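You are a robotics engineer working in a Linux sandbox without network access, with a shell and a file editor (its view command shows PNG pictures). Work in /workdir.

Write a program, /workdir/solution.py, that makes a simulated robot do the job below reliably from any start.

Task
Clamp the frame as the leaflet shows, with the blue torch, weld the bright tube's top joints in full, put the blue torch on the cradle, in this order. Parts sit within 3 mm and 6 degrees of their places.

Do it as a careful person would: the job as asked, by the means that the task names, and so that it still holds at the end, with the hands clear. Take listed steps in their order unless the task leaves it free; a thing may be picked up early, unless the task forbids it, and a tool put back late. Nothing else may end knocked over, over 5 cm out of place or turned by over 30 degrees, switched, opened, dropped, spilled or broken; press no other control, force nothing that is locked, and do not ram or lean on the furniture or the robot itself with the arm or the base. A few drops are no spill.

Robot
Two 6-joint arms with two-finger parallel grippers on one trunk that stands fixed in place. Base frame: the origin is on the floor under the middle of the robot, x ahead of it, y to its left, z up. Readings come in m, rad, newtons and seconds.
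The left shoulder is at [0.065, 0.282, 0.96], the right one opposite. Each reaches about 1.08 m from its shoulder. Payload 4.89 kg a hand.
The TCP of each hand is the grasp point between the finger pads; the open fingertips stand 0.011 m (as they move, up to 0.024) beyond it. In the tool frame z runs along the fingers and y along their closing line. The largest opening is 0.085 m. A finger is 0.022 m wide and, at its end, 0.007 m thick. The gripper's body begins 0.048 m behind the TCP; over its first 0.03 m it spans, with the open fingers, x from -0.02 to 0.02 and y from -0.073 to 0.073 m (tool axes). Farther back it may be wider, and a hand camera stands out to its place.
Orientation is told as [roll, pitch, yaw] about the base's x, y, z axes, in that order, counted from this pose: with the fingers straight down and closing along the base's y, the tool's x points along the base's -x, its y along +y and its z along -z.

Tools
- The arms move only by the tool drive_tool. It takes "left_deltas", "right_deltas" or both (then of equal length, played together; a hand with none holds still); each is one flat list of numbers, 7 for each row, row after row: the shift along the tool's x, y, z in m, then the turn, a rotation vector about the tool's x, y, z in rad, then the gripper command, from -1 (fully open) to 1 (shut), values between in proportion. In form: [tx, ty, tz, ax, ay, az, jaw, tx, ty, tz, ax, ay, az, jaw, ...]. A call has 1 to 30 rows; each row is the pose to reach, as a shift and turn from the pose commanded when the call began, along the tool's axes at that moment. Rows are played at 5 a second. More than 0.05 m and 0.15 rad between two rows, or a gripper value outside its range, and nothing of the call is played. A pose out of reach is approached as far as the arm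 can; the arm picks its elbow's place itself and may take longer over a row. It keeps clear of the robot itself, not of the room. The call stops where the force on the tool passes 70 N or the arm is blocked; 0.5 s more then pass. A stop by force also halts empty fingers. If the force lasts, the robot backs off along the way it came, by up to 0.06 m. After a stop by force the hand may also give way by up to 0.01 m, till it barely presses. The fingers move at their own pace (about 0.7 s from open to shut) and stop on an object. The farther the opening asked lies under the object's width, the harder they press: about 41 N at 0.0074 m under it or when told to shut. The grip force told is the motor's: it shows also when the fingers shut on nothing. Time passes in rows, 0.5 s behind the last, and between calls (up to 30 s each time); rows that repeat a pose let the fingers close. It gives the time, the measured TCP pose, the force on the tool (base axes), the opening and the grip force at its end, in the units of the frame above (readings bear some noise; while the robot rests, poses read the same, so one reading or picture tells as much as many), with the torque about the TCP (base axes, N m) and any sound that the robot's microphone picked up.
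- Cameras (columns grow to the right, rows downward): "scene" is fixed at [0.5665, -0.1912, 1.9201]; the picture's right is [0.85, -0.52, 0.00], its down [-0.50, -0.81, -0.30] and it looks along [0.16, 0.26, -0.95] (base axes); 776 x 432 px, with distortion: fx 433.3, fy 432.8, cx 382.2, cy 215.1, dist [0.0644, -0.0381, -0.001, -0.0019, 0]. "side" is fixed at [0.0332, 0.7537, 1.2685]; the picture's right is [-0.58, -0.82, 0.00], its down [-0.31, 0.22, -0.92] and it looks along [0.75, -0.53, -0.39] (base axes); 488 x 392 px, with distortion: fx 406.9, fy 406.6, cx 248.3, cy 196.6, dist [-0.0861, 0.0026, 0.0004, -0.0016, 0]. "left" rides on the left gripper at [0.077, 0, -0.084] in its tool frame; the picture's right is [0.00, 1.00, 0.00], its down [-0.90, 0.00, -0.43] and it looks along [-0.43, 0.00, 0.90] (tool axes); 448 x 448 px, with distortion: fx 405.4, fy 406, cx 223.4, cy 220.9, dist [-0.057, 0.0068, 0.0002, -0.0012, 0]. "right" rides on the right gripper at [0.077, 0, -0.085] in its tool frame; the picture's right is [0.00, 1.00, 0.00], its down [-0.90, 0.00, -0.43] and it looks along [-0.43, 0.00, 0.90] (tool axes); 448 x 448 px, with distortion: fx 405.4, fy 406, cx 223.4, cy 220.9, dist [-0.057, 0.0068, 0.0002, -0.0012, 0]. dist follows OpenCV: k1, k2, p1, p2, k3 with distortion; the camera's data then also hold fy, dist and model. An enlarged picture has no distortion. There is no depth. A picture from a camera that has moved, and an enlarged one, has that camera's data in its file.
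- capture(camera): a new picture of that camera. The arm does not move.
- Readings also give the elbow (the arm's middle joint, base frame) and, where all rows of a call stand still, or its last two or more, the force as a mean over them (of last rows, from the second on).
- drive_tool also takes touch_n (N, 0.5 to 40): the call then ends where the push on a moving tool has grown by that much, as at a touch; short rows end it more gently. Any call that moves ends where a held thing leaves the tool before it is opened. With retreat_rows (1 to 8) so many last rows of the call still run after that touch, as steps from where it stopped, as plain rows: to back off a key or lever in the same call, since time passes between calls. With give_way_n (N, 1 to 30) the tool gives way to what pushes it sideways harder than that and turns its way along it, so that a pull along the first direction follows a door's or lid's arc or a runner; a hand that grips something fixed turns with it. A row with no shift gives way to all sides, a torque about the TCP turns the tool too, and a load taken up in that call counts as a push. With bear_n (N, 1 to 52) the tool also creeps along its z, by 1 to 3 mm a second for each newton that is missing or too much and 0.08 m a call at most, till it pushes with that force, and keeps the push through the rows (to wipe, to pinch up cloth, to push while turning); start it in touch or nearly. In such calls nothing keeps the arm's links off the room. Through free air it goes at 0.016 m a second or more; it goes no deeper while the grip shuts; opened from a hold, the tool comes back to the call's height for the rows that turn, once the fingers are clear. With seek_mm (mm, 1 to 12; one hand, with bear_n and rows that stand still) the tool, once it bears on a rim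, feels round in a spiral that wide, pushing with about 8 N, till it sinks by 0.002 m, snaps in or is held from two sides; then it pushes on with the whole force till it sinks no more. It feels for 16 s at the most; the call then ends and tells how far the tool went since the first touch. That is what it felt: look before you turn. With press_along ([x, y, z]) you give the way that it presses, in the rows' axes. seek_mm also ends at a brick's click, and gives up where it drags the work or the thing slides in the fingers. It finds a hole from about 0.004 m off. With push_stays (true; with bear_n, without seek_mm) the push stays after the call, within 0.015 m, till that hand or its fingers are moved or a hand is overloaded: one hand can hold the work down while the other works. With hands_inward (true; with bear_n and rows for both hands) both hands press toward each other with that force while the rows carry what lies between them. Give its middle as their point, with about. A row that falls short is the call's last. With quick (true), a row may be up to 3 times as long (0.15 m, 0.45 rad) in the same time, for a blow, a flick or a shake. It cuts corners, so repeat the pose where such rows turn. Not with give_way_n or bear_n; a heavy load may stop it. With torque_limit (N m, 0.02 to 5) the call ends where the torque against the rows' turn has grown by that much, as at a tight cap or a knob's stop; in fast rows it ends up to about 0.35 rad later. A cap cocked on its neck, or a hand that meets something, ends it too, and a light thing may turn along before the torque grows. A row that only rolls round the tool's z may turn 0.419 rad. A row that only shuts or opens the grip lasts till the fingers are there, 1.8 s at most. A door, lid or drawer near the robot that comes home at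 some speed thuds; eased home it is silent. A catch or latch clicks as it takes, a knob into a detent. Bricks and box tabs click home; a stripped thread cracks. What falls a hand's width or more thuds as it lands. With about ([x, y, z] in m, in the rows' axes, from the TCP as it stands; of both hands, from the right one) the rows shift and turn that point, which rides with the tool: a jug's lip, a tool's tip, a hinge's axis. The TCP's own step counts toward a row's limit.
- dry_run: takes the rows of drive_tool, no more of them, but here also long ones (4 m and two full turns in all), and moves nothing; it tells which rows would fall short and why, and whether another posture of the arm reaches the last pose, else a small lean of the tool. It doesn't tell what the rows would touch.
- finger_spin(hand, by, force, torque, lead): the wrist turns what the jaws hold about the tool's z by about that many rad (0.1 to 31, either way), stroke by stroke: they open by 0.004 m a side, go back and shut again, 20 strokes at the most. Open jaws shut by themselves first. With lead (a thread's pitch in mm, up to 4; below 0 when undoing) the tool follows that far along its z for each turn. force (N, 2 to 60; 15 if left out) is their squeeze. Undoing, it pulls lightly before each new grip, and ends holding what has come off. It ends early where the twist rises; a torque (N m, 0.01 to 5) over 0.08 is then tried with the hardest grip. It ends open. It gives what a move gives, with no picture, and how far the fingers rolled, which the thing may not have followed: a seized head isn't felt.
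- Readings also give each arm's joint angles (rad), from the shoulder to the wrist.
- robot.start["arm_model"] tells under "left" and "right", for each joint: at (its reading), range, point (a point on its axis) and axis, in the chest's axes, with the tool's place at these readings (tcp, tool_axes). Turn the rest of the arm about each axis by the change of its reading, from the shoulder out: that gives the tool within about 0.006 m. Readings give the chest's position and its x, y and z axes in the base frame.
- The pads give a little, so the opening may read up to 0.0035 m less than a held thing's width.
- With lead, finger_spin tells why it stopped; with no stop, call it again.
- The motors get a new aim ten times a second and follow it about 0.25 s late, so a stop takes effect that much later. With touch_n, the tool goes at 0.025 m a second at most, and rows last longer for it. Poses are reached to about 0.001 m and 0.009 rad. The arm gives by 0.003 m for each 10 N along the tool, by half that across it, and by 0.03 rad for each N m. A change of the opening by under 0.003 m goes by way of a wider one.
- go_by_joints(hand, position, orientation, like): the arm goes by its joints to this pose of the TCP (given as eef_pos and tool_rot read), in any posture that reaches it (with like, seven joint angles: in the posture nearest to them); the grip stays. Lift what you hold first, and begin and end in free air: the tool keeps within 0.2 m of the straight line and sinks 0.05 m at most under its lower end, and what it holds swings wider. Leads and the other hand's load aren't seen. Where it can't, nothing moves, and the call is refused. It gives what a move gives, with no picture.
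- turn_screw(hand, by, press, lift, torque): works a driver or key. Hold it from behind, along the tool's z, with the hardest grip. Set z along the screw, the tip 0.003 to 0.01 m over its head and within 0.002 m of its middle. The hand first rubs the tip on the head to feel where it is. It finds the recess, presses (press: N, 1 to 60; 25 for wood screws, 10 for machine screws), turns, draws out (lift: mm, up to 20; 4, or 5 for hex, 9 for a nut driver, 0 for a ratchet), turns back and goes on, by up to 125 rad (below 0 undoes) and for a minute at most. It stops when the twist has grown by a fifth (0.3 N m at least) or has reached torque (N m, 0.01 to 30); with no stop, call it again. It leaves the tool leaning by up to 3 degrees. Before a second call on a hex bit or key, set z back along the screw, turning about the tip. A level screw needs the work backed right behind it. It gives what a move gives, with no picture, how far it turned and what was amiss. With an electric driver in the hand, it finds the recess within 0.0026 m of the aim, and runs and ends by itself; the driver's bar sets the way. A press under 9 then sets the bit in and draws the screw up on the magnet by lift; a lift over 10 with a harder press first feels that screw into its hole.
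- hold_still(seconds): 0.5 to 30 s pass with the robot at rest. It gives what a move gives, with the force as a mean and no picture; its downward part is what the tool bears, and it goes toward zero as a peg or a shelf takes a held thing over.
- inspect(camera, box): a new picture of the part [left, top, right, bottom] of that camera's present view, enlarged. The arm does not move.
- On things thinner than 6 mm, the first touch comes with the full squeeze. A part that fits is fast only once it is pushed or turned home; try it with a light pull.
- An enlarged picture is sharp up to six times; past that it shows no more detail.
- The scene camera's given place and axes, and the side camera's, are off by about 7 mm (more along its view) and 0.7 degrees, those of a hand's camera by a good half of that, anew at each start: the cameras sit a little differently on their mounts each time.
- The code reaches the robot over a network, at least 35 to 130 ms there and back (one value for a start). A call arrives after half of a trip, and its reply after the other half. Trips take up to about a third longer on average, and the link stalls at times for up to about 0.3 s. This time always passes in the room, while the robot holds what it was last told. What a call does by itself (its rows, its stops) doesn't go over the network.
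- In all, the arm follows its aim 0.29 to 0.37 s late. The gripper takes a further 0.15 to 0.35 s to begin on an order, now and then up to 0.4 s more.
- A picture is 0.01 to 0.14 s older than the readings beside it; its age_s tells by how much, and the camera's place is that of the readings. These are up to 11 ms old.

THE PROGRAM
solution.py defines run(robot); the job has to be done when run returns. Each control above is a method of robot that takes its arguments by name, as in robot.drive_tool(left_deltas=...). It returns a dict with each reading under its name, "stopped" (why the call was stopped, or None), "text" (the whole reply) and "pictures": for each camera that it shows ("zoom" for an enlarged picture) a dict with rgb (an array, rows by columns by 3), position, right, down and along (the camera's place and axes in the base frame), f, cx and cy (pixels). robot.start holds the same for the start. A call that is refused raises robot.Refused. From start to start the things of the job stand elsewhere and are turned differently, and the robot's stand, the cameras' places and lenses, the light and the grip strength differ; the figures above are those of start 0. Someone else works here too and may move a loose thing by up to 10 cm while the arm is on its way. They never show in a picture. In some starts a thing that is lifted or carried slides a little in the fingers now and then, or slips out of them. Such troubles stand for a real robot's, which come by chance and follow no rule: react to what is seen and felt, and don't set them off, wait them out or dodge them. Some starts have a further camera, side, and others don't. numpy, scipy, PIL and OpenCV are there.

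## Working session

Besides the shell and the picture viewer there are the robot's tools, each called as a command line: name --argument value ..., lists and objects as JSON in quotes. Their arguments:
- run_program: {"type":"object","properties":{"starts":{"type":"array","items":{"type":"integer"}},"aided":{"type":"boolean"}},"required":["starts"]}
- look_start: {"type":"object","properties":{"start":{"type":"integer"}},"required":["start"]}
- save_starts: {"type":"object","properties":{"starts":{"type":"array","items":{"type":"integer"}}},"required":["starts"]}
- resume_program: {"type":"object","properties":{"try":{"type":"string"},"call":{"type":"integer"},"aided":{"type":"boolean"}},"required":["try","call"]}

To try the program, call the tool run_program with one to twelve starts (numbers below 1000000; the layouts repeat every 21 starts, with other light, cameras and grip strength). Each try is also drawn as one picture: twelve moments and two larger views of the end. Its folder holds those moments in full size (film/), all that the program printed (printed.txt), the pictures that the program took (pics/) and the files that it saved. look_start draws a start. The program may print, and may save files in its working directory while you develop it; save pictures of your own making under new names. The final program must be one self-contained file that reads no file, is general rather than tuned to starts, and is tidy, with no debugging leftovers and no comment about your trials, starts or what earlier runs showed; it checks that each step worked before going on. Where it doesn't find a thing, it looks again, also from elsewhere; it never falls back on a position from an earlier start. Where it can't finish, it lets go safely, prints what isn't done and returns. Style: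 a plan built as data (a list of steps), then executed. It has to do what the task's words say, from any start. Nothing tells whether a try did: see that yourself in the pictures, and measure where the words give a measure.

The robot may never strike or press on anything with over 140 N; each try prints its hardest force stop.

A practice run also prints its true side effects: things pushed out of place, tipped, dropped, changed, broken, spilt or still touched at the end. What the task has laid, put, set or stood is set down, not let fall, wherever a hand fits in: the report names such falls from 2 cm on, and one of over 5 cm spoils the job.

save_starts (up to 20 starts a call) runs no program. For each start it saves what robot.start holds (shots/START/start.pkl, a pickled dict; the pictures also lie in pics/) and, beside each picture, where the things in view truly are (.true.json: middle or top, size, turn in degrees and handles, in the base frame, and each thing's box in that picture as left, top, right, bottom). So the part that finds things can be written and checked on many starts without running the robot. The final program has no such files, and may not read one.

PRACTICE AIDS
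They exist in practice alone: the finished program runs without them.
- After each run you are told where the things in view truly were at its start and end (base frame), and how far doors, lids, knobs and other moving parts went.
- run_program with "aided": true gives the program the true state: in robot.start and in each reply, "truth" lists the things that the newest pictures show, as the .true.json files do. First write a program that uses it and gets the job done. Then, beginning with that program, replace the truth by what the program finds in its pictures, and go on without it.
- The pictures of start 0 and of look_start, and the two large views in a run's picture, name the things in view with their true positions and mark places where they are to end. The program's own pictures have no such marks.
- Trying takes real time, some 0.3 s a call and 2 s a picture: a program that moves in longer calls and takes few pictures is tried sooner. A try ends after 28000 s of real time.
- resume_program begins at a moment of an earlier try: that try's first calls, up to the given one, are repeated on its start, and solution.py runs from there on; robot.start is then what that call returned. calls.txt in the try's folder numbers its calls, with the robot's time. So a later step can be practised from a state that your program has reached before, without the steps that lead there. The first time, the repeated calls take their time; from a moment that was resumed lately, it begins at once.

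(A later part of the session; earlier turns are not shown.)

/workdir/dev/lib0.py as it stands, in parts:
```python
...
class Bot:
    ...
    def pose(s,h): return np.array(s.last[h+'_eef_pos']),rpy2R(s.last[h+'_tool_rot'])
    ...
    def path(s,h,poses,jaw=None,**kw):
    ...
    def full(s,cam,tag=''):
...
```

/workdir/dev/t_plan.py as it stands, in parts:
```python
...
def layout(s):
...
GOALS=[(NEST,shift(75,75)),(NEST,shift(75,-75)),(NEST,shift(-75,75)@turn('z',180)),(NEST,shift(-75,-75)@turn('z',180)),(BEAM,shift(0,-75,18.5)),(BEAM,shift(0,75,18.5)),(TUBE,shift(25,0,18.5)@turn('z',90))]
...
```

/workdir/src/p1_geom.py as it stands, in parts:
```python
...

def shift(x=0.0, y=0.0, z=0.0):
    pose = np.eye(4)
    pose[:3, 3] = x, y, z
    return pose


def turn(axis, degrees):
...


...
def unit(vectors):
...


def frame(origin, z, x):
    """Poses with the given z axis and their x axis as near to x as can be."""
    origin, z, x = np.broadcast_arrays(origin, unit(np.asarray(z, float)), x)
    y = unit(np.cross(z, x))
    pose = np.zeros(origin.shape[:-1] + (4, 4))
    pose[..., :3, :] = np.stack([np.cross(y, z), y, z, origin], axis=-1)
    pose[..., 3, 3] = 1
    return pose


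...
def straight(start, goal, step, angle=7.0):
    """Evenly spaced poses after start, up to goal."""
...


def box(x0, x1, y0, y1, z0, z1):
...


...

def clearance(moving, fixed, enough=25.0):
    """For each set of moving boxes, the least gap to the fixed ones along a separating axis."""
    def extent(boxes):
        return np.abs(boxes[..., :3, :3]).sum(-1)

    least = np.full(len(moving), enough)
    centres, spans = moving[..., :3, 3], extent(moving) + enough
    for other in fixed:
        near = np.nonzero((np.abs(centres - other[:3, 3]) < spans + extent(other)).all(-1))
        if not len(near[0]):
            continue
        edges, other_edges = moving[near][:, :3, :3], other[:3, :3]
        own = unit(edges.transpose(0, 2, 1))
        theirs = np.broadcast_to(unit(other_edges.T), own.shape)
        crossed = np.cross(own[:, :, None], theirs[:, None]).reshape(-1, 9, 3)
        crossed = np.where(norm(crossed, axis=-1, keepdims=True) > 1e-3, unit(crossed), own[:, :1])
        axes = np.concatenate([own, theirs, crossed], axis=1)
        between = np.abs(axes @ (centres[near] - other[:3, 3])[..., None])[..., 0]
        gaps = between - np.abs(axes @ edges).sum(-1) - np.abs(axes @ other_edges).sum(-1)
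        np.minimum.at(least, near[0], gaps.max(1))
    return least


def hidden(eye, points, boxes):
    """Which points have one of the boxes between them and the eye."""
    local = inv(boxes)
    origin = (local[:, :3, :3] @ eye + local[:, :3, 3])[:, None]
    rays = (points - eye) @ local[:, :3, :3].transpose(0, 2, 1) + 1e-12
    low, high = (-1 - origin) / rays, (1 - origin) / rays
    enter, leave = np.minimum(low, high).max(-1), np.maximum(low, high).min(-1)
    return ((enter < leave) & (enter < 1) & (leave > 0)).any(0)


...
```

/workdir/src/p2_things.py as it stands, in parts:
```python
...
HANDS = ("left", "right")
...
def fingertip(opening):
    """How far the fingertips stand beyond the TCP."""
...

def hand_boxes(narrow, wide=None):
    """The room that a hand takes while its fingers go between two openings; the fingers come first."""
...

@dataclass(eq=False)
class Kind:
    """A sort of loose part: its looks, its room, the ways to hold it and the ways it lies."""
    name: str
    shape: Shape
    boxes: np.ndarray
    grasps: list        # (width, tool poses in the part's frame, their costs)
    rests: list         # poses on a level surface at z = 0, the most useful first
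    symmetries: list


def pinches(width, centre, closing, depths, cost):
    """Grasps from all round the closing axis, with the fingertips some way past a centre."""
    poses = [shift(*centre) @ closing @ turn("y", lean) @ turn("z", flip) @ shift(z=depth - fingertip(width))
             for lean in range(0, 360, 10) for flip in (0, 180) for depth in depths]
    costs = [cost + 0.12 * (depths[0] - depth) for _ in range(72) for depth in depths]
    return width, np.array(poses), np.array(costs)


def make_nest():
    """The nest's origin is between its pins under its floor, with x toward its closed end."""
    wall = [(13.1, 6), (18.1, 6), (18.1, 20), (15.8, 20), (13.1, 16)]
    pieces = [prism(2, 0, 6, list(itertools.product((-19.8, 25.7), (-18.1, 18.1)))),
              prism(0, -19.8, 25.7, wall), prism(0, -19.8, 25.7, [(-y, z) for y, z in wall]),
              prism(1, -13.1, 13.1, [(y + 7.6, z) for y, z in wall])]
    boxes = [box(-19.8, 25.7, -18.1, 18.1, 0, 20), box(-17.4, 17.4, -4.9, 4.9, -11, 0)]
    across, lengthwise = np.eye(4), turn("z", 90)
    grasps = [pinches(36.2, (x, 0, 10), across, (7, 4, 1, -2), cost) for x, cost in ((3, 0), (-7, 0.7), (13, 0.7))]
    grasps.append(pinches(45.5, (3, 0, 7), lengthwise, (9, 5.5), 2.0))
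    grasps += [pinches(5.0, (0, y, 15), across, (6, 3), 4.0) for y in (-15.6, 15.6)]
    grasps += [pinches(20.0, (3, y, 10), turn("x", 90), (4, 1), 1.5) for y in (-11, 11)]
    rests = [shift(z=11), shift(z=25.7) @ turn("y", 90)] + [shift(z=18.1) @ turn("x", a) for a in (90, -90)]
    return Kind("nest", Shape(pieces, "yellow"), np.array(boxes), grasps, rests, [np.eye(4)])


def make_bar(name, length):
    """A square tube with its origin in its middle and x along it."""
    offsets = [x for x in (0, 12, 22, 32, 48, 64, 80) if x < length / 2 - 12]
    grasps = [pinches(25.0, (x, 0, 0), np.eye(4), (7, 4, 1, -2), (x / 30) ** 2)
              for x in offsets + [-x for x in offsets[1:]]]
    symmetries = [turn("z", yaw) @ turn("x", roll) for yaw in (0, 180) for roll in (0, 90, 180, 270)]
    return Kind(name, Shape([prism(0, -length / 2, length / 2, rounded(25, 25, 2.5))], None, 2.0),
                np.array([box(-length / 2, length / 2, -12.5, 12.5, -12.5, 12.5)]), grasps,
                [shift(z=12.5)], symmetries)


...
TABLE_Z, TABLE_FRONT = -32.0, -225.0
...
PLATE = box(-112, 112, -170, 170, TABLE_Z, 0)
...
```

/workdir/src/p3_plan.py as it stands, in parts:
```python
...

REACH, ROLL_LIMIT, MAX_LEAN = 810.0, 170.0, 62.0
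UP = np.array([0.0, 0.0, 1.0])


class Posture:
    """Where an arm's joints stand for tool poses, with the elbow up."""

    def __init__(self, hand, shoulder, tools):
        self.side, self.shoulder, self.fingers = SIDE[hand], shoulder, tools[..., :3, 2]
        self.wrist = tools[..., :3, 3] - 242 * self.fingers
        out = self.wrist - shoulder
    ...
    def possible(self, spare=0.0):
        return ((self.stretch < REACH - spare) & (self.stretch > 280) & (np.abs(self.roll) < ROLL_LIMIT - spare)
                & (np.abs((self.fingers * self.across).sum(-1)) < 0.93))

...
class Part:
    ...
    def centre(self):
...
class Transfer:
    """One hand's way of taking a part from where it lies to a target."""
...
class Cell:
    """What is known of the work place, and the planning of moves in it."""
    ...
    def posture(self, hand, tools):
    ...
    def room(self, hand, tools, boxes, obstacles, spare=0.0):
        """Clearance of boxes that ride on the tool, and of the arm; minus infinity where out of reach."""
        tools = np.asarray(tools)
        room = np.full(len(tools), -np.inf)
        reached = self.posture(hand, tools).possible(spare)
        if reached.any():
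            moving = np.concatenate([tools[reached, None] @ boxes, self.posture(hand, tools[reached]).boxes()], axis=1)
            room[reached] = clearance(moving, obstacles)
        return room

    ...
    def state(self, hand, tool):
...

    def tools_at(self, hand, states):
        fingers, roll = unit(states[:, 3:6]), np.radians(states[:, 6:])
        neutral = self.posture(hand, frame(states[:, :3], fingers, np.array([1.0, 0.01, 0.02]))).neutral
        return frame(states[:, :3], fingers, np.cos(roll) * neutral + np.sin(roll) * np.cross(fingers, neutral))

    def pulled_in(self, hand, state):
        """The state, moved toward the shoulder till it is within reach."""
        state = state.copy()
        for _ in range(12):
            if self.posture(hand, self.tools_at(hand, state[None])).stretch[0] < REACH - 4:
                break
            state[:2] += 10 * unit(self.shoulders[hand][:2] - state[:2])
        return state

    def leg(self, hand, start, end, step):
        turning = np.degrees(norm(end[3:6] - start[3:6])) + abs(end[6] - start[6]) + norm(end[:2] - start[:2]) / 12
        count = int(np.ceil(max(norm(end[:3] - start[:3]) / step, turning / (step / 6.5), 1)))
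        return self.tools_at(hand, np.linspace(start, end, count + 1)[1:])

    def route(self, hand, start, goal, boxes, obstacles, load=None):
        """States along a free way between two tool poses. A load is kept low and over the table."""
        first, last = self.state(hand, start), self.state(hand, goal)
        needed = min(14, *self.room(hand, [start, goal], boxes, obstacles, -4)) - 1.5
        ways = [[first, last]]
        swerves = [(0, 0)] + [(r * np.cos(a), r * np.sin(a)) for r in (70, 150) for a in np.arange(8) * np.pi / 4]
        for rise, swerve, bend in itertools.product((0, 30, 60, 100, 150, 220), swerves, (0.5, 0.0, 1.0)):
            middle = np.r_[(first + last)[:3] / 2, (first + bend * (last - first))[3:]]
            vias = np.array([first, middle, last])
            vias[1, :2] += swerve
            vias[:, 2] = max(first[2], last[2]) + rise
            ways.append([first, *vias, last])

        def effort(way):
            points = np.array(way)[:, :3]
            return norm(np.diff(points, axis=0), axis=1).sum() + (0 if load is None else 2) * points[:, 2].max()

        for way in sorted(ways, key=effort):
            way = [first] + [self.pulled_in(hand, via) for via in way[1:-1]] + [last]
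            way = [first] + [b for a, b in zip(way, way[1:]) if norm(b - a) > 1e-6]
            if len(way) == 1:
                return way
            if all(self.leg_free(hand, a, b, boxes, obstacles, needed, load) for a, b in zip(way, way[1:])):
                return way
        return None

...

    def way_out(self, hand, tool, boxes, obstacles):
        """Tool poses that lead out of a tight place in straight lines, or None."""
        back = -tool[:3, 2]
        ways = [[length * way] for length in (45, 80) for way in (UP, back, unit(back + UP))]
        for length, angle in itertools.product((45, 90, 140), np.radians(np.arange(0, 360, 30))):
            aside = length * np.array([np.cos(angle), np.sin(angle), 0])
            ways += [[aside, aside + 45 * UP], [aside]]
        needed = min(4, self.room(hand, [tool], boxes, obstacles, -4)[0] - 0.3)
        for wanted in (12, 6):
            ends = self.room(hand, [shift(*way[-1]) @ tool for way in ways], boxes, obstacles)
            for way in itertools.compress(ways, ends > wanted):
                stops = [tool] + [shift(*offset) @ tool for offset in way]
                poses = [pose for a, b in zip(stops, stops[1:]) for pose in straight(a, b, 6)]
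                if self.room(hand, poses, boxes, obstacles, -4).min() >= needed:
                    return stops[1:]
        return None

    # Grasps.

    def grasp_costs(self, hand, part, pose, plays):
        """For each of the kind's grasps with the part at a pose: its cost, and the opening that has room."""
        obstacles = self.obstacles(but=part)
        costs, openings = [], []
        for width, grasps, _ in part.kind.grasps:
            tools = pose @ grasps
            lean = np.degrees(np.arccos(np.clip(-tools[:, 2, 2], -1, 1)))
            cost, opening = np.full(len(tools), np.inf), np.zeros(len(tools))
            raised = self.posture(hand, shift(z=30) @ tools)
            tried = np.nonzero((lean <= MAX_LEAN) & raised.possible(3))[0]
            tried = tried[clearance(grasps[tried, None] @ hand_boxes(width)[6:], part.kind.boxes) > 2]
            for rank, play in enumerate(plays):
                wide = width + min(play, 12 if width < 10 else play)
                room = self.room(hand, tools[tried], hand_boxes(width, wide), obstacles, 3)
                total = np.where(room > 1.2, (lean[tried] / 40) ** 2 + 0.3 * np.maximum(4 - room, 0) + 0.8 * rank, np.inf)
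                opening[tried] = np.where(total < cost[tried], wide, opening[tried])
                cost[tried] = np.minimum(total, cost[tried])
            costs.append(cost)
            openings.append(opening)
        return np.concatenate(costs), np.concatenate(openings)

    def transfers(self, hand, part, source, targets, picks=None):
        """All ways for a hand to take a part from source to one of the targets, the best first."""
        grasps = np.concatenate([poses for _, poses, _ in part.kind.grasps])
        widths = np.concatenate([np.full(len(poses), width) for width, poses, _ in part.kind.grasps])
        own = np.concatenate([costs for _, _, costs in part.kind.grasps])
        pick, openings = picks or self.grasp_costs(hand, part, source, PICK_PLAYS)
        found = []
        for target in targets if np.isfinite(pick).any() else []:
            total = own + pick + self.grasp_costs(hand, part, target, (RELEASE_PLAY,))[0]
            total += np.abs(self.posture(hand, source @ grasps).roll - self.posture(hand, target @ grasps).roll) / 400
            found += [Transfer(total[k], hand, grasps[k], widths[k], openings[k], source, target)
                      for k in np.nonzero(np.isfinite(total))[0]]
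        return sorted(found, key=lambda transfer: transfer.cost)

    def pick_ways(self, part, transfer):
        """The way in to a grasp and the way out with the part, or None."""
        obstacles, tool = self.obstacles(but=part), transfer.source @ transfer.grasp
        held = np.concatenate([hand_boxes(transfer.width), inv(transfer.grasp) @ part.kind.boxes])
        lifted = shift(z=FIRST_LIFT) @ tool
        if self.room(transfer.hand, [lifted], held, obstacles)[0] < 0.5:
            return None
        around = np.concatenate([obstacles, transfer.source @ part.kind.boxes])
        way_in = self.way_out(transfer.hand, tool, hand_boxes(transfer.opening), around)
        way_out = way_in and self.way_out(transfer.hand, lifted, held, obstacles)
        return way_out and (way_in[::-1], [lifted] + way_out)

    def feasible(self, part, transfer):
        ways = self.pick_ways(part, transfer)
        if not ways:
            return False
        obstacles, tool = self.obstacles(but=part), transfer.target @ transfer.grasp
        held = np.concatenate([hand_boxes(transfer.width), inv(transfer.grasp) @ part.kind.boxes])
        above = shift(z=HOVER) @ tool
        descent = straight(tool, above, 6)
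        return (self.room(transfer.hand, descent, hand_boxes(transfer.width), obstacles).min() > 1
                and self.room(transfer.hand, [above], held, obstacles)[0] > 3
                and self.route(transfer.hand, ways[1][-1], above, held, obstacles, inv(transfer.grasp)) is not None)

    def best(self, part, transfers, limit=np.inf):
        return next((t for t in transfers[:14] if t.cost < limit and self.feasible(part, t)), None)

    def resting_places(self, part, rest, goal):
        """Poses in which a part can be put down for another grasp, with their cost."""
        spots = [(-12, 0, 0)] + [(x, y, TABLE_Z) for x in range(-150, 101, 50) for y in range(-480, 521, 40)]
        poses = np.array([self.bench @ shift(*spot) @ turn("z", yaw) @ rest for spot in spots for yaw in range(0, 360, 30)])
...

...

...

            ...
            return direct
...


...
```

```bash
cd /workdir && python3 - <<'E'
import re
s=open('src/p1_geom.py').read()
a=s.index('def clearance'); b=s.index('def hidden')
s=s[:a]+'''def separation(a, b):
    """The widest gap between pairs of boxes along any separating axis; below zero where they overlap."""
    half_a, half_b = norm(a[:, :3, :3], axis=1), norm(b[:, :3, :3], axis=1)
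    axes_a = (a[:, :3, :3] / half_a[:, None]).transpose(0, 2, 1)
    turned = axes_a @ (b[:, :3, :3] / half_b[:, None])
    between, size = axes_a @ (b[:, :3, 3:] - a[:, :3, 3:]), np.abs(turned)
    half_a, half_b = half_a[:, :, None], half_b[:, None]
    faces_a = np.abs(between) - half_a - (size * half_b).sum(2, keepdims=True)
    faces_b = np.abs((turned * between).sum(1, keepdims=True)) - half_b - (size * half_a).sum(1, keepdims=True)
    edges = (np.abs(between[:, LAST] * turned[:, NEXT] - between[:, NEXT] * turned[:, LAST])
             - half_a[:, NEXT] * size[:, LAST] - half_a[:, LAST] * size[:, NEXT]
             - half_b[..., NEXT] * size[..., LAST] - half_b[..., LAST] * size[..., NEXT])
    edges = np.where(size < 0.9999, edges / np.sqrt(np.maximum(1 - size ** 2, 1e-6)), -np.inf)
    return np.maximum(np.maximum(faces_a, faces_b), edges).max((1, 2))


def clearance(moving, fixed, enough=16.0):
    """For each set of moving boxes, its least separation from the fixed ones, up to enough."""
    centres, spans = moving[..., :3, 3], np.abs(moving[..., :3, :3]).sum(-1) + enough
    places, sizes = fixed[:, :3, 3], np.abs(fixed[:, :3, :3]).sum(-1)
    low, high = (centres - spans).min(1, keepdims=True), (centres + spans).max(1, keepdims=True)
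    sets, others = np.nonzero(((low < places + sizes) & (high > places - sizes)).all(-1))
    pairs, members = np.nonzero((np.abs(centres[sets] - places[others, None]) < spans[sets] + sizes[others, None]).all(-1))
    least = np.full(len(moving), float(enough))
    np.minimum.at(least, sets[pairs], separation(moving[sets[pairs], members], fixed[others[pairs]]))
    return least


'''+s[b:]
s=s.replace('np.cross(','cross(')
s=s.replace('''def shift(x=0.0''','''UP = np.array([0.0, 0.0, 1.0])
NEXT, LAST = [1, 2, 0], [2, 0, 1]


def cross(a, b):
    return a[..., NEXT] * b[..., LAST] - a[..., LAST] * b[..., NEXT]


def shift(x=0.0''',1)
s=s.replace("origin, z, x = np.broadcast_arrays(origin, unit(np.asarray(z, float)), x)","origin, z, x = np.broadcast_arrays(origin, unit(np.asarray(z, float)), np.asarray(x, float))")
open('src/p1_geom.py','w').write(s)

s=open('src/p3_plan.py').read()
s=s.replace('np.cross(','cross(').replace("UP = np.array([0.0, 0.0, 1.0])\n","").replace("810.0, 170.0, 62.0","810.0, 172.0, 62.0").replace("ROLL_LIMIT - spare)","ROLL_LIMIT - spare / 2)")
s=s.replace('''            moving = np.concatenate([tools[reached, None] @ boxes, self.posture(hand, tools[reached]).boxes()], axis=1)
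            room[reached] = clearance(moving, obstacles)
''','''            room[reached] = np.minimum(clearance(tools[reached, None] @ boxes, obstacles),
                                       clearance(self.posture(hand, tools[reached]).boxes(), obstacles))
''')
a=s.index('    def tools_at'); b=s.index('    def way_out')
s=s[:a]+'''    def tools_at(self, hand, states):
        places, fingers, roll = states[..., :3], unit(states[..., 3:6]), np.radians(states[..., 6:])
        neutral = self.posture(hand, frame(places, fingers, (1, 0.01, 0.02))).neutral
        return frame(places, fingers, np.cos(roll) * neutral + np.sin(roll) * cross(fingers, neutral))

    def pulled_in(self, hand, states):
        """The states, moved toward the shoulder till they are within reach."""
        states = states.copy()
        for _ in range(2):
            beyond = np.maximum(self.posture(hand, self.tools_at(hand, states)).stretch - REACH + 5, 0)
            states[..., :2] += 1.1 * beyond[..., None] * unit(self.shoulders[hand][:2] - states[..., :2])
        return states

    def leg(self, hand, start, end, step):
        turning = np.degrees(norm(end[3:6] - start[3:6])) + abs(end[6] - start[6]) + norm(end[:2] - start[:2]) / 12
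        count = int(np.ceil(max(norm(end[:3] - start[:3]) / step, turning / (step / 6.5), 1)))
        return self.tools_at(hand, np.linspace(start, end, count + 1)[1:])

    def route(self, hand, start, goal, boxes, obstacles, load=None):
        """States along a free way between two tool poses, or None. A load is kept low and over the table."""
        first, last = self.state(hand, start), self.state(hand, goal)
        ends = self.room(hand, [start, goal], boxes, obstacles, -5)
        if ends[1] < 0:
            return None
        needed = min(14, *ends) - 1.5
        swerves = [(0, 0)] + [(r * np.cos(a), r * np.sin(a)) for r in (70, 150) for a in np.arange(8) * np.pi / 4]
        ways = [np.linspace(first, last, 5)]
        for rise, swerve, bend in itertools.product((0, 30, 60, 100, 150, 220), swerves, (0.5, 0.0, 1.0)):
            way = np.array([first, first, first + bend * (last - first), last, last])
            way[2, :2] = (first + last)[:2] / 2 + swerve
            way[1:4, 2] = max(first[2], last[2]) + rise
            ways.append(way)
        ways = np.array(ways)
        ways[:, 1:4] = self.pulled_in(hand, ways[:, 1:4])
        effort = norm(np.diff(ways[..., :3], axis=1), axis=2).sum(1) + (load is not None) * 2 * ways[..., 2].max(1)
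        ways = ways[np.argsort(effort.round(), kind="stable")]

        def free(tools):
            good = self.room(hand, tools.reshape(-1, 4, 4), boxes, obstacles, -5).reshape(tools.shape[:-2]) >= needed
            if load is not None:
                depth = (inv(self.bench) @ np.array([start, *tools.reshape(-1, 4, 4)]) @ load)[:, 0, 3]
                good &= depth[1:].reshape(good.shape) > min(TABLE_FRONT + 30, depth[0] - 2)
            return good

        for some in np.split(ways, [4, 24, 64, 128, 216]):
            probes = np.linspace(some[:, 1:3], some[:, 2:4], 4, axis=2)
            for way in some[free(self.tools_at(hand, probes)).all((1, 2))]:
                way = way[np.r_[True, norm(np.diff(way, axis=0), axis=1) > 1e-6]]
                if all(free(self.leg(hand, a, b, 16)).all() for a, b in zip(way, way[1:])):
                    return way
        return None

'''+s[b:]
s=s.replace("obstacles, -4)","obstacles, -5)")
a=s.index('    # Grasps.')
s=s[:a]+'''    # Grasps.

    def ease(self, hand, tools):
        """The cost of tool poses by their lean alone; infinite where they, or a place above, are out of reach."""
        lean = np.degrees(np.arccos(np.clip(-tools[..., 2, 2], -1, 1)))
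        reached = self.posture(hand, shift(z=HOVER) @ tools).possible(1) & self.posture(hand, tools).possible(3)
        return np.where(reached & (lean <= MAX_LEAN), (lean / 40) ** 2, np.inf)

    def grasp_costs(self, hand, part, pose, plays, among=True):
        """For each of the kind's grasps with the part at a pose: its cost, and the opening that has room."""
        kind, obstacles = part.kind, self.obstacles(but=part)
        tools = pose @ kind.grasps
        ease = np.where(among, self.ease(hand, tools), np.inf)
        costs, openings = np.full(len(tools), np.inf), np.zeros(len(tools))
        for width, (rank, play) in itertools.product(np.unique(kind.widths), enumerate(plays)):
            tried = np.nonzero((kind.widths == width) & (ease + 0.8 * rank < costs))[0]
            wide = width + min(play, width + 5)
            room = self.room(hand, tools[tried], hand_boxes(width, wide), obstacles)
            total = np.where(room > 1.2, ease[tried] + 0.3 * np.maximum(4 - room, 0) + 0.8 * rank, np.inf)
            openings[tried] = np.where(total < costs[tried], wide, openings[tried])
            costs[tried] = np.minimum(total, costs[tried])
        return costs, openings

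    def transfers(self, part, source, targets):
        """All ways to take a part from source to one of the targets, the best first."""
        kind, found = part.kind, []
        for hand in HANDS:
            useful = np.isfinite(self.ease(hand, np.array(targets)[:, None] @ kind.grasps)).any(0)
            pick, openings = self.grasp_costs(hand, part, source, PICK_PLAYS, useful)
            for target in targets:
                costs = kind.costs + pick + self.grasp_costs(hand, part, target, [RELEASE_PLAY], np.isfinite(pick))[0]
                rolls = self.posture(hand, np.array([source, target])[:, None] @ kind.grasps).roll
                costs += np.abs(rolls[1] - rolls[0]) / 400
                found += [Transfer(costs[k], hand, kind.grasps[k], kind.widths[k], openings[k], source, target)
                          for k in np.nonzero(np.isfinite(costs))[0]]
        return sorted(found, key=lambda transfer: transfer.cost)

    def pick_ways(self, part, transfer):
        """The way in to a grasp and the way out with the part, or None."""
        obstacles, tool = self.obstacles(but=part), transfer.source @ transfer.grasp
        held = np.concatenate([hand_boxes(transfer.width), inv(transfer.grasp) @ part.kind.boxes])
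        lifted = shift(z=FIRST_LIFT) @ tool
        if self.room(transfer.hand, [lifted], held, obstacles)[0] < 0.5:
            return None
        around = np.concatenate([obstacles, transfer.source @ part.kind.boxes])
        way_in = self.way_out(transfer.hand, tool, hand_boxes(transfer.opening), around)
        way_out = way_in and self.way_out(transfer.hand, lifted, held, obstacles)
        return way_out and (way_in[::-1], [lifted] + way_out)

    def feasible(self, part, transfer):
        obstacles, tool = self.obstacles(but=part), transfer.target @ transfer.grasp
        held = np.concatenate([hand_boxes(transfer.width), inv(transfer.grasp) @ part.kind.boxes])
        above = shift(z=HOVER) @ tool
        if (self.room(transfer.hand, straight(tool, above, 6), hand_boxes(transfer.width), obstacles).min() < 1
                or self.room(transfer.hand, [above], held, obstacles)[0] < 3):
            return False
        ways = self.pick_ways(part, transfer)
        return bool(ways) and self.route(transfer.hand, ways[1][-1], above, held, obstacles, inv(transfer.grasp)) is not None

    def best_transfer(self, part, source, targets):
        return next((t for t in self.transfers(part, source, targets)[:12] if self.feasible(part, t)), None)

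    def resting_places(self, part, rest):
        """Free poses on the table or amid the plate in which a part can be put down, and the room around them."""
        spots = [(-14, 0, 0)] + [(x, y, TABLE_Z) for x in range(-150, 101, 50) for y in range(-480, 521, 40)]
        poses = np.array([shift(*spot) @ turn("z", yaw) @ rest for spot in spots for yaw in range(0, 360, 30)])
        boxes = poses[:, None] @ part.kind.boxes
        front = (boxes[:, :, 0, 3] - np.abs(boxes[:, :, 0, :3]).sum(-1)).min(1)
        room = clearance(self.bench @ boxes, self.obstacles(but=part)[2:], 45)
        room = np.where(poses[:, 2, 3] > 0, room, np.minimum(room, clearance(boxes, PLATE[None], 45)))
        keep = (room > 12) & (front > TABLE_FRONT + 30)
        return self.bench @ poses[keep], room[keep]

    def least_costs(self, part, places, ends):
        """For each place a low estimate of the cost of a transfer between it and one of the ends."""
        kind, least = part.kind, np.full(len(places), np.inf)
        for hand, (end, plays) in itertools.product(HANDS, ends):
            costs = kind.costs + self.grasp_costs(hand, part, end, plays)[0]
            grasps = np.argsort(costs)[:min(120, np.isfinite(costs).sum())]
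            if len(grasps):
                eases = self.ease(hand, places[:, None] @ kind.grasps[grasps])
                least = np.minimum(least, (costs[grasps] + eases).min(1))
        return least

    def next_transfer(self, part, goal):
        """The best move of a part: to its goal, or else to a place from which it gets there more easily."""
        source = max((part.pose @ s for s in part.kind.symmetries), key=lambda pose: pose[2, 2])
        goals = [goal @ s for s in part.kind.symmetries if s[2, 2] > 0.9]
        direct = self.best_transfer(part, source, goals)
        limit = direct.cost - REGRASP_COST if direct else np.inf
        for rank, rest in enumerate(part.kind.rests if limit > 0 else []):
            places, room = self.resting_places(part, rest)
            costs = self.least_costs(part, places, [(source, PICK_PLAYS)])
            if rank == 0:
                costs += self.least_costs(part, places, [(end, [RELEASE_PLAY]) for end in goals])
            detour = norm(places[:, :3, 3] - part.centre, axis=1) + norm(places[:, :3, 3] - goal[:3, 3], axis=1)
            order = np.argsort(costs + detour / 300 - room / 45)
            for place in places[order[costs[order] < limit][:24:2]]:
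                step = self.best_transfer(part, source, [place])
                onward = step and rank == 0 and self.best_transfer(part, place, goals)
                if (onward and step.cost + onward.cost < limit) or (step and rank and not direct):
                    step.final = False
                    return step
        return direct


PICK_PLAYS, RELEASE_PLAY = (16.0, 9.0, 6.0), 6.0      # by how much the fingers stand wider than a part
FIRST_LIFT, HOVER, REGRASP_COST = 16.0, 42.0, 2.5
'''
open('src/p3_plan.py','w').write(s)

s=open('src/p2_things.py').read()
a=s.index('@dataclass(eq=False)\nclass Kind'); b=s.index('def make_nest')
s=s[:a]+'''class Kind:
    """A sort of loose part: its looks, its room, the ways to hold it and the ways it lies."""

    def __init__(self, name, shape, boxes, grasps, rests, symmetries):
        self.name, self.shape, self.boxes = name, shape, np.array(boxes)
        self.rests, self.symmetries = rests, symmetries
        grasps = [(pose, width, cost) for pose, width, cost in grasps
                  if clearance((pose @ hand_boxes(width)[6:])[None], self.boxes)[0] > 2]
        self.grasps, self.widths, self.costs = map(np.array, zip(*grasps))


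def pinches(width, centre, closing, depths, cost):
    """Grasps from all round the closing axis, with the fingertips some way past a centre."""
    return [(shift(*centre) @ closing @ turn("y", lean) @ turn("z", flip) @ shift(z=depth - fingertip(width)),
             width, cost + 0.12 * (depths[0] - depth))
            for lean in range(0, 360, 10) for flip in (0, 180) for depth in depths]


'''+s[b:]
s=s.replace('''    grasps = [pinches(36.2, (x, 0, 10), across, (7, 4, 1, -2), cost) for x, cost in ((3, 0), (-7, 0.7), (13, 0.7))]
    grasps.append(pinches(45.5, (3, 0, 7), lengthwise, (9, 5.5), 2.0))
    grasps += [pinches(5.0, (0, y, 15), across, (6, 3), 4.0) for y in (-15.6, 15.6)]
    grasps += [pinches(20.0, (3, y, 10), turn("x", 90), (4, 1), 1.5) for y in (-11, 11)]
''','''    grasps = pinches(45.5, (3, 0, 7), lengthwise, (9, 5.5), 3.0)
    for x, cost in ((3, 0), (-7, 0.7), (13, 0.7)):
        grasps += pinches(36.2, (x, 0, 10), across, (7, 4, 1, -2), cost)
    for side in (-1, 1):
        grasps += pinches(5.0, (0, side * 15.6, 15), across, (6, 3), 5.0)
        grasps += pinches(20.0, (3, side * 11, 10), turn("x", 90), (4, 1), 1.5)
''').replace("np.array(boxes), grasps, rests, [np.eye(4)])","boxes, grasps, rests, [np.eye(4)])")
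s=s.replace('''    grasps = [pinches(25.0, (x, 0, 0), np.eye(4), (7, 4, 1, -2), (x / 30) ** 2)
              for x in offsets + [-x for x in offsets[1:]]]
''','''    grasps = [grasp for x in offsets + [-x for x in offsets[1:]]
              for grasp in pinches(25.0, (x, 0, 0), np.eye(4), (7, 4, 1, -2), (x / 30) ** 2) if grasp[0][2, 2] < 0]
''').replace("np.array([box(-length / 2, length / 2, -12.5, 12.5, -12.5, 12.5)]), grasps","[box(-length / 2, length / 2, -12.5, 12.5, -12.5, 12.5)], grasps")
open('src/p2_things.py','w').write(s)
E
time timeout 280 python3 -u dev/t_plan.py 0 1 2
```

```text
== start 0
nest [-161.   206.   -10.5] -> [75. 75.  0.] left final cost 4.6 w 46/62 tip [3.  0.  1.5] lean 0 0 roll -89 83 96.3s
nest [ -74.  -278.   -10.5] -> [-100. -280.  -21.] right STAGE cost 1.1 w 36/52 tip [13.  0.  3.] lean 0 0 roll -156 9 4.3s
nest [ -97. -280.  -11.] -> [ 75. -75.   0.] left final cost 1.0 w 36/52 tip [3.7 0.  6.1] lean 10 10 roll 146 163 0.4s
nest [-211.2   36.   -13.6] -> [-75.  75.   0.] right final cost 1.8 w 36/52 tip [2.8 0.  9. ] lean 35 10 roll -68 33 0.3s
nest [-174.   274.   -10.5] -> [-75. -75.   0.] left final cost 0.6 w 36/52 tip [2.3 0.  6.1] lean 10 10 roll 13 -21 0.2s
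beam [-12.  352.  -19.5] -> [  0.  -75.   18.5] left final cost 1.5 w 25/41 tip [12.  0. -1.] lean 0 0 roll -140 -18 6.0s
beam [ 70.  482.  -19.5] -> [ 0.  75.  18.5] left final cost 1.6 w 25/41 tip [12.  0. -1.] lean 0 0 roll -168 -8 5.6s
tube [-168.   394.   -19.5] -> [25.   0.  18.5] left final cost 0.0 w 25/41 tip [ 0.  0. -7.] lean 0 0 roll -95 -103 0.4s
== start 1
nest [-133.   -81.   -10.5] -> [75. 75.  0.] left final cost 5.3 w 5/15 tip [  1.  -15.6   9.1] lean 10 10 roll 68 -12 2.8s
nest [-206.    34.    -9.5] -> [ 75. -75.   0.] right final cost 1.1 w 36/52 tip [3.7 0.  6.1] lean 10 10 roll -113 -163 0.4s
nest [-150.   346.   -10.5] -> [-75.  75.   0.] left final cost 0.5 w 36/52 tip [2.3 0.  6.1] lean 10 10 roll 10 -13 0.2s
nest [-102.  -364.   -10.5] -> [-75. -75.   0.] right final cost 0.8 w 36/52 tip [2.3 0.  6.1] lean 10 10 roll -95 21 0.2s
beam [ 83.  278.  -19.5] -> [  0.  -75.   18.5] left final cost 2.7 w 25/41 tip [31.7  0.   2. ] lean 10 10 roll -158 -21 4.0s
beam [ 60.  473.  -19.5] -> [ 0.  75.  18.5] left final cost 1.4 w 25/41 tip [12.  0. -1.] lean 0 0 roll -118 -11 8.8s
tube [-106.   241.   -19.5] -> [25.   0.  18.5] left final cost 0.2 w 25/41 tip [12.  0. -7.] lean 0 0 roll 59 75 0.6s
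== start 2
nest [ 141.  -153.   -10.5] -> [-150. -240.  -21.] right STAGE cost 6.2 w 5/15 tip [-3.  15.6  9.8] lean 30 30 roll 158 146 1.9s
nest [-152.6 -241.5  -11. ] -> [75. 75.  0.] right final cost 6.7 w 5/15 tip [  3.  -15.6   9.8] lean 30 30 roll -22 -162 4.0s
nest NONE [  14.  -260.   -10.5] 13.5
nest [-215.2   68.   -13.6] -> [-75.  75.   0.] right final cost 1.6 w 36/52 tip [2.3 0.  6.1] lean 35 10 roll -80 23 0.3s
nest [ -76.  -296.   -10.5] -> [-75. -75.   0.] right final cost 2.3 w 36/52 tip [12.7  0.   9.1] lean 20 20 roll -142 13 0.2s
beam [ 17.  297.  -19.5] -> [-14.    0.   12.5] left STAGE cost 2.4 w 25/41 tip [20.   0.  -3.5] lean 30 30 roll 11 -23 30.6s
beam [-14.    0.   12.5] -> [  0.  -75.   18.5] right final cost 3.2 w 25/34 tip [-31.7   0.    2. ] lean 10 10 roll 16 11 25.7s
real	4m40.047s
user	4m22.331s
sys	0m1.073s
```

```bash
cd /workdir && cat > dev/t_prof.py <<'E'
import sys; sys.argv=['x']; sys.path.insert(0,'dev')
from t_plan import *
import cProfile,pstats
c=layout(0); goal=c.bench@GOALS[0][1]
part=min((p for p in c.loose if p.kind is NEST),key=lambda p:norm(p.centre-goal[:3,3]))
place=c.bench@shift(-14,0,11)
for yaw in (0,90):
  ts=c.transfers(part,place@turn('z',yaw),[goal])
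  for t in ts[:3]:
    t0=time.time()
    obstacles, tool = c.obstacles(but=part), t.target @ t.grasp
    held = np.concatenate([hand_boxes(t.width), inv(t.grasp) @ part.kind.boxes])
    above = shift(z=HOVER) @ tool
    ways=c.pick_ways(part,t)
    print(t.hand,round(t.cost,2),t.width,c.state(t.hand,tool),c.room(t.hand, straight(tool, above, 6), hand_boxes(t.width), obstacles).min(),c.room(t.hand, [above], held, obstacles),ways is not None,time.time()-t0)
    if ways:
        r=c.route(t.hand, ways[1][-1], above, held, obstacles, inv(t.grasp)); print(r,time.time()-t0)
pr=cProfile.Profile(); pr.enable()
ts=c.transfers(part,part.pose,[place])
for t in ts[:4]: t0=time.time(); print(t.cost,c.feasible(part,t),time.time()-t0)
pr.disable(); pstats.Stats(pr).sort_stats('tottime').print_stats(8)
E
timeout 200 python3 dev/t_prof.py
```

```text
left 1.39 36.2 [923.  175.  808.2   0.    0.   -1.   -7.3] 8.925547133797142 [16.] True 0.04933929443359375
[[834.  100.  880.2   0.    0.   -1.  -13.3]
 [856.2 118.8 872.7   0.    0.   -1.  -11.8]
 [878.5 137.5 865.2   0.    0.   -1.  -10.3]
 [900.8 156.2 857.7   0.    0.   -1.   -8.8]
 [923.  175.  850.2   0.    0.   -1.   -7.3]] 0.08889508247375488
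left 2.09 36.2 [913.  175.  808.2   0.    0.   -1.   -7.3] 8.925547133797135 [16.] True 0.04858660697937012
[[824.  100.  880.2   0.    0.   -1.  -13.4]
 [846.2 118.8 872.7   0.    0.   -1.  -11.9]
 [868.5 137.5 865.2   0.    0.   -1.  -10.4]
 [890.8 156.2 857.7   0.    0.   -1.   -8.9]
 [913.  175.  850.2   0.    0.   -1.   -7.3]] 0.08793997764587402
left 2.09 36.2 [933.  175.  808.2   0.    0.   -1.   -7.2] 8.925547133797135 [16.] True 0.048338890075683594
[[844.  100.  880.2   0.    0.   -1.  -13.1]
 [866.2 118.8 872.7   0.    0.   -1.  -11.6]
 [888.5 137.5 865.2   0.    0.   -1.  -10.1]
 [910.8 156.2 857.7   0.    0.   -1.   -8.7]
 [933.  175.  850.2   0.    0.   -1.   -7.2]] 0.08742356300354004
left 1.24 36.2 [933.  175.  799.2   0.    0.   -1.   -7.2] 6.000000000000004 [16.] True 0.05177927017211914
[[ 831.   113.   871.2    0.     0.    -1.  -102.4]
 [ 856.5  128.5  863.7    0.     0.    -1.   -78.6]
 [ 882.   144.   856.2    0.     0.    -1.   -54.8]
 [ 907.5  159.5  848.7    0.     0.    -1.   -31. ]
 [ 933.   175.   841.2    0.     0.    -1.    -7.2]] 0.09499883651733398
left 1.3 36.2 [933.  175.  802.2   0.    0.   -1.   -7.2] 6.000000000000005 [16.] True 0.051024675369262695
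[[ 831.   113.   874.2    0.     0.    -1.  -102.4]
 [ 856.5  128.5  866.7    0.     0.    -1.   -78.6]
 [ 882.   144.   859.2    0.     0.    -1.   -54.8]
 [ 907.5  159.5  851.7    0.     0.    -1.   -31. ]
 [ 933.   175.   844.2    0.     0.    -1.    -7.2]] 0.09338665008544922
left 1.61 36.2 [923.  175.  808.2   0.    0.   -1.   -7.3] 8.925547133797142 [16.] True 0.051181793212890625
[[ 831.   103.   880.2    0.     0.    -1.  -103.1]
 [ 854.   121.   872.7    0.     0.    -1.   -79.1]
 [ 877.   139.   865.2    0.     0.    -1.   -55.2]
 [ 900.   157.   857.7    0.     0.    -1.   -31.2]
 [ 923.   175.   850.2    0.     0.    -1.    -7.3]] 0.0940546989440918
0.7747555990593836 True 0.13491129875183105
0.8647555990589966 True 0.13337039947509766
1.0033406883251503 True 0.12612438201904297
1.0066122778566393 True 0.13561463356018066
         77690 function calls in 0.693 seconds

   Ordered by: internal time
   List reduced from 181 to 8 due to restriction <8>

   ncalls  tottime  percall  cumtime  percall filename:lineno(function)
     4697    0.099    0.000    0.099    0.000 {method 'reduce' of 'numpy.ufunc' objects}
      156    0.086    0.001    0.256    0.002 src/p1_geom.py:123(clearance)
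      156    0.073    0.000    0.107    0.001 src/p1_geom.py:107(separation)
     1112    0.052    0.000    0.052    0.000 src/p1_geom.py:29(cross)
      240    0.044    0.000    0.102    0.000 src/p3_plan.py:11(__init__)
        4    0.030    0.007    0.292    0.073 src/p3_plan.py:128(route)
      312    0.018    0.000    0.109    0.000 src/p1_geom.py:92(rod)
```

```bash
cd /workdir && cat > dev/t_prof.py <<'E'
import sys; sys.argv=['x']; sys.path.insert(0,'dev')
from t_plan import *
c=layout(0); goal=c.bench@GOALS[0][1]
part=min((p for p in c.loose if p.kind is NEST),key=lambda p:norm(p.centre-goal[:3,3]))
orig=Cell.route; n=[0]
def route(self,hand,start,goal,boxes,obstacles,load=None):
    t0=time.time(); r=orig(self,hand,start,goal,boxes,obstacles,load); n[0]+=1
    print('  route',hand,self.state(hand,start),self.state(hand,goal),self.room(hand,[start,goal],boxes,obstacles,-5),'OK' if r is not None else 'FAIL',round(time.time()-t0,2),flush=True)
    if n[0]>14: sys.exit()
    return r
Cell.route=route
c.next_transfer(part,goal)
E
timeout 200 python3 dev/t_prof.py
```

```text
  route left [684.  306.  837.    0.   -0.   -1.  -89.2] [923.  175.  838.5   0.    0.   -1.   82.7] [16. 16.] OK 0.13
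  route left [666.  305.7 844.3   0.3   0.   -0.9   0.9] [784.5 358.1 824.8   0.2  -0.3  -0.9  71.1] [16.   3.7] OK 0.04
  route left [683.9 308.4 833.3   0.   -0.2  -1.  -85. ] [847.4 343.  813.8  -0.2   0.   -1.    3.9] [16.   3.9] OK 0.12
  route left [700.9 306.3 841.5  -0.3  -0.   -0.9   0.7] [ 783.   347.   822.     0.3   -0.2   -0.9 -142.7] [16.  5.] FAIL 3.22
  route left [701.9 306.3 844.3  -0.3  -0.   -0.9   0.7] [ 782.1  347.5  824.8    0.3   -0.2   -0.9 -142.6] [16.  5.] FAIL 3.01
  route left [702.9 306.3 847.1  -0.3  -0.   -0.9   0.7] [ 781.2  348.   827.6    0.3   -0.2   -0.9 -142.5] [16.  5.] FAIL 3.13
  route left [699.8 306.3 838.7  -0.3  -0.   -0.9   0.7] [ 783.8  346.4  819.2    0.3   -0.2   -0.9 -142.7] [16.  5.] FAIL 3.01
  route left [666.  305.7 844.3   0.3   0.   -0.9   0.9] [855.5 358.1 824.8  -0.2  -0.3  -0.9 131.6] [16.   6.5] FAIL 3.07
  route left [672.4 305.8 842.6   0.5   0.   -0.9   0.9] [852.3 352.6 823.1  -0.3  -0.4  -0.9 135.7] [16.   4.1] FAIL 3.2
  route left [667.  305.7 841.5   0.3   0.   -0.9   0.9] [855.  357.2 822.   -0.2  -0.3  -0.9 131.6] [16.   6.5] FAIL 2.94
  route left [670.9 305.8 845.2   0.5   0.   -0.9   0.9] [853.1 353.9 825.7  -0.3  -0.4  -0.9 135.7] [16.   4.1] FAIL 3.23
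  route left [665.  305.7 847.1   0.3   0.   -0.9   0.9] [856.  359.  827.6  -0.2  -0.3  -0.9 131.7] [16.   6.5] FAIL 3.22
  route left [684.  303.6 833.3  -0.    0.2  -1.   86.7] [847.4 337.  813.8  -0.2   0.   -1.    3.5] [16.   3.9] FAIL 3.3
  route left [684.  303.  836.7  -0.    0.2  -1.   86.7] [848.  337.  817.2  -0.2   0.   -1.    3.5] [16.   4.5] FAIL 3.2
  route left [684.1 300.  835.9  -0.    0.3  -0.9  82.3] [851.  337.  816.4  -0.3   0.   -0.9   3.2] [16.   6.3] FAIL 3.01
```

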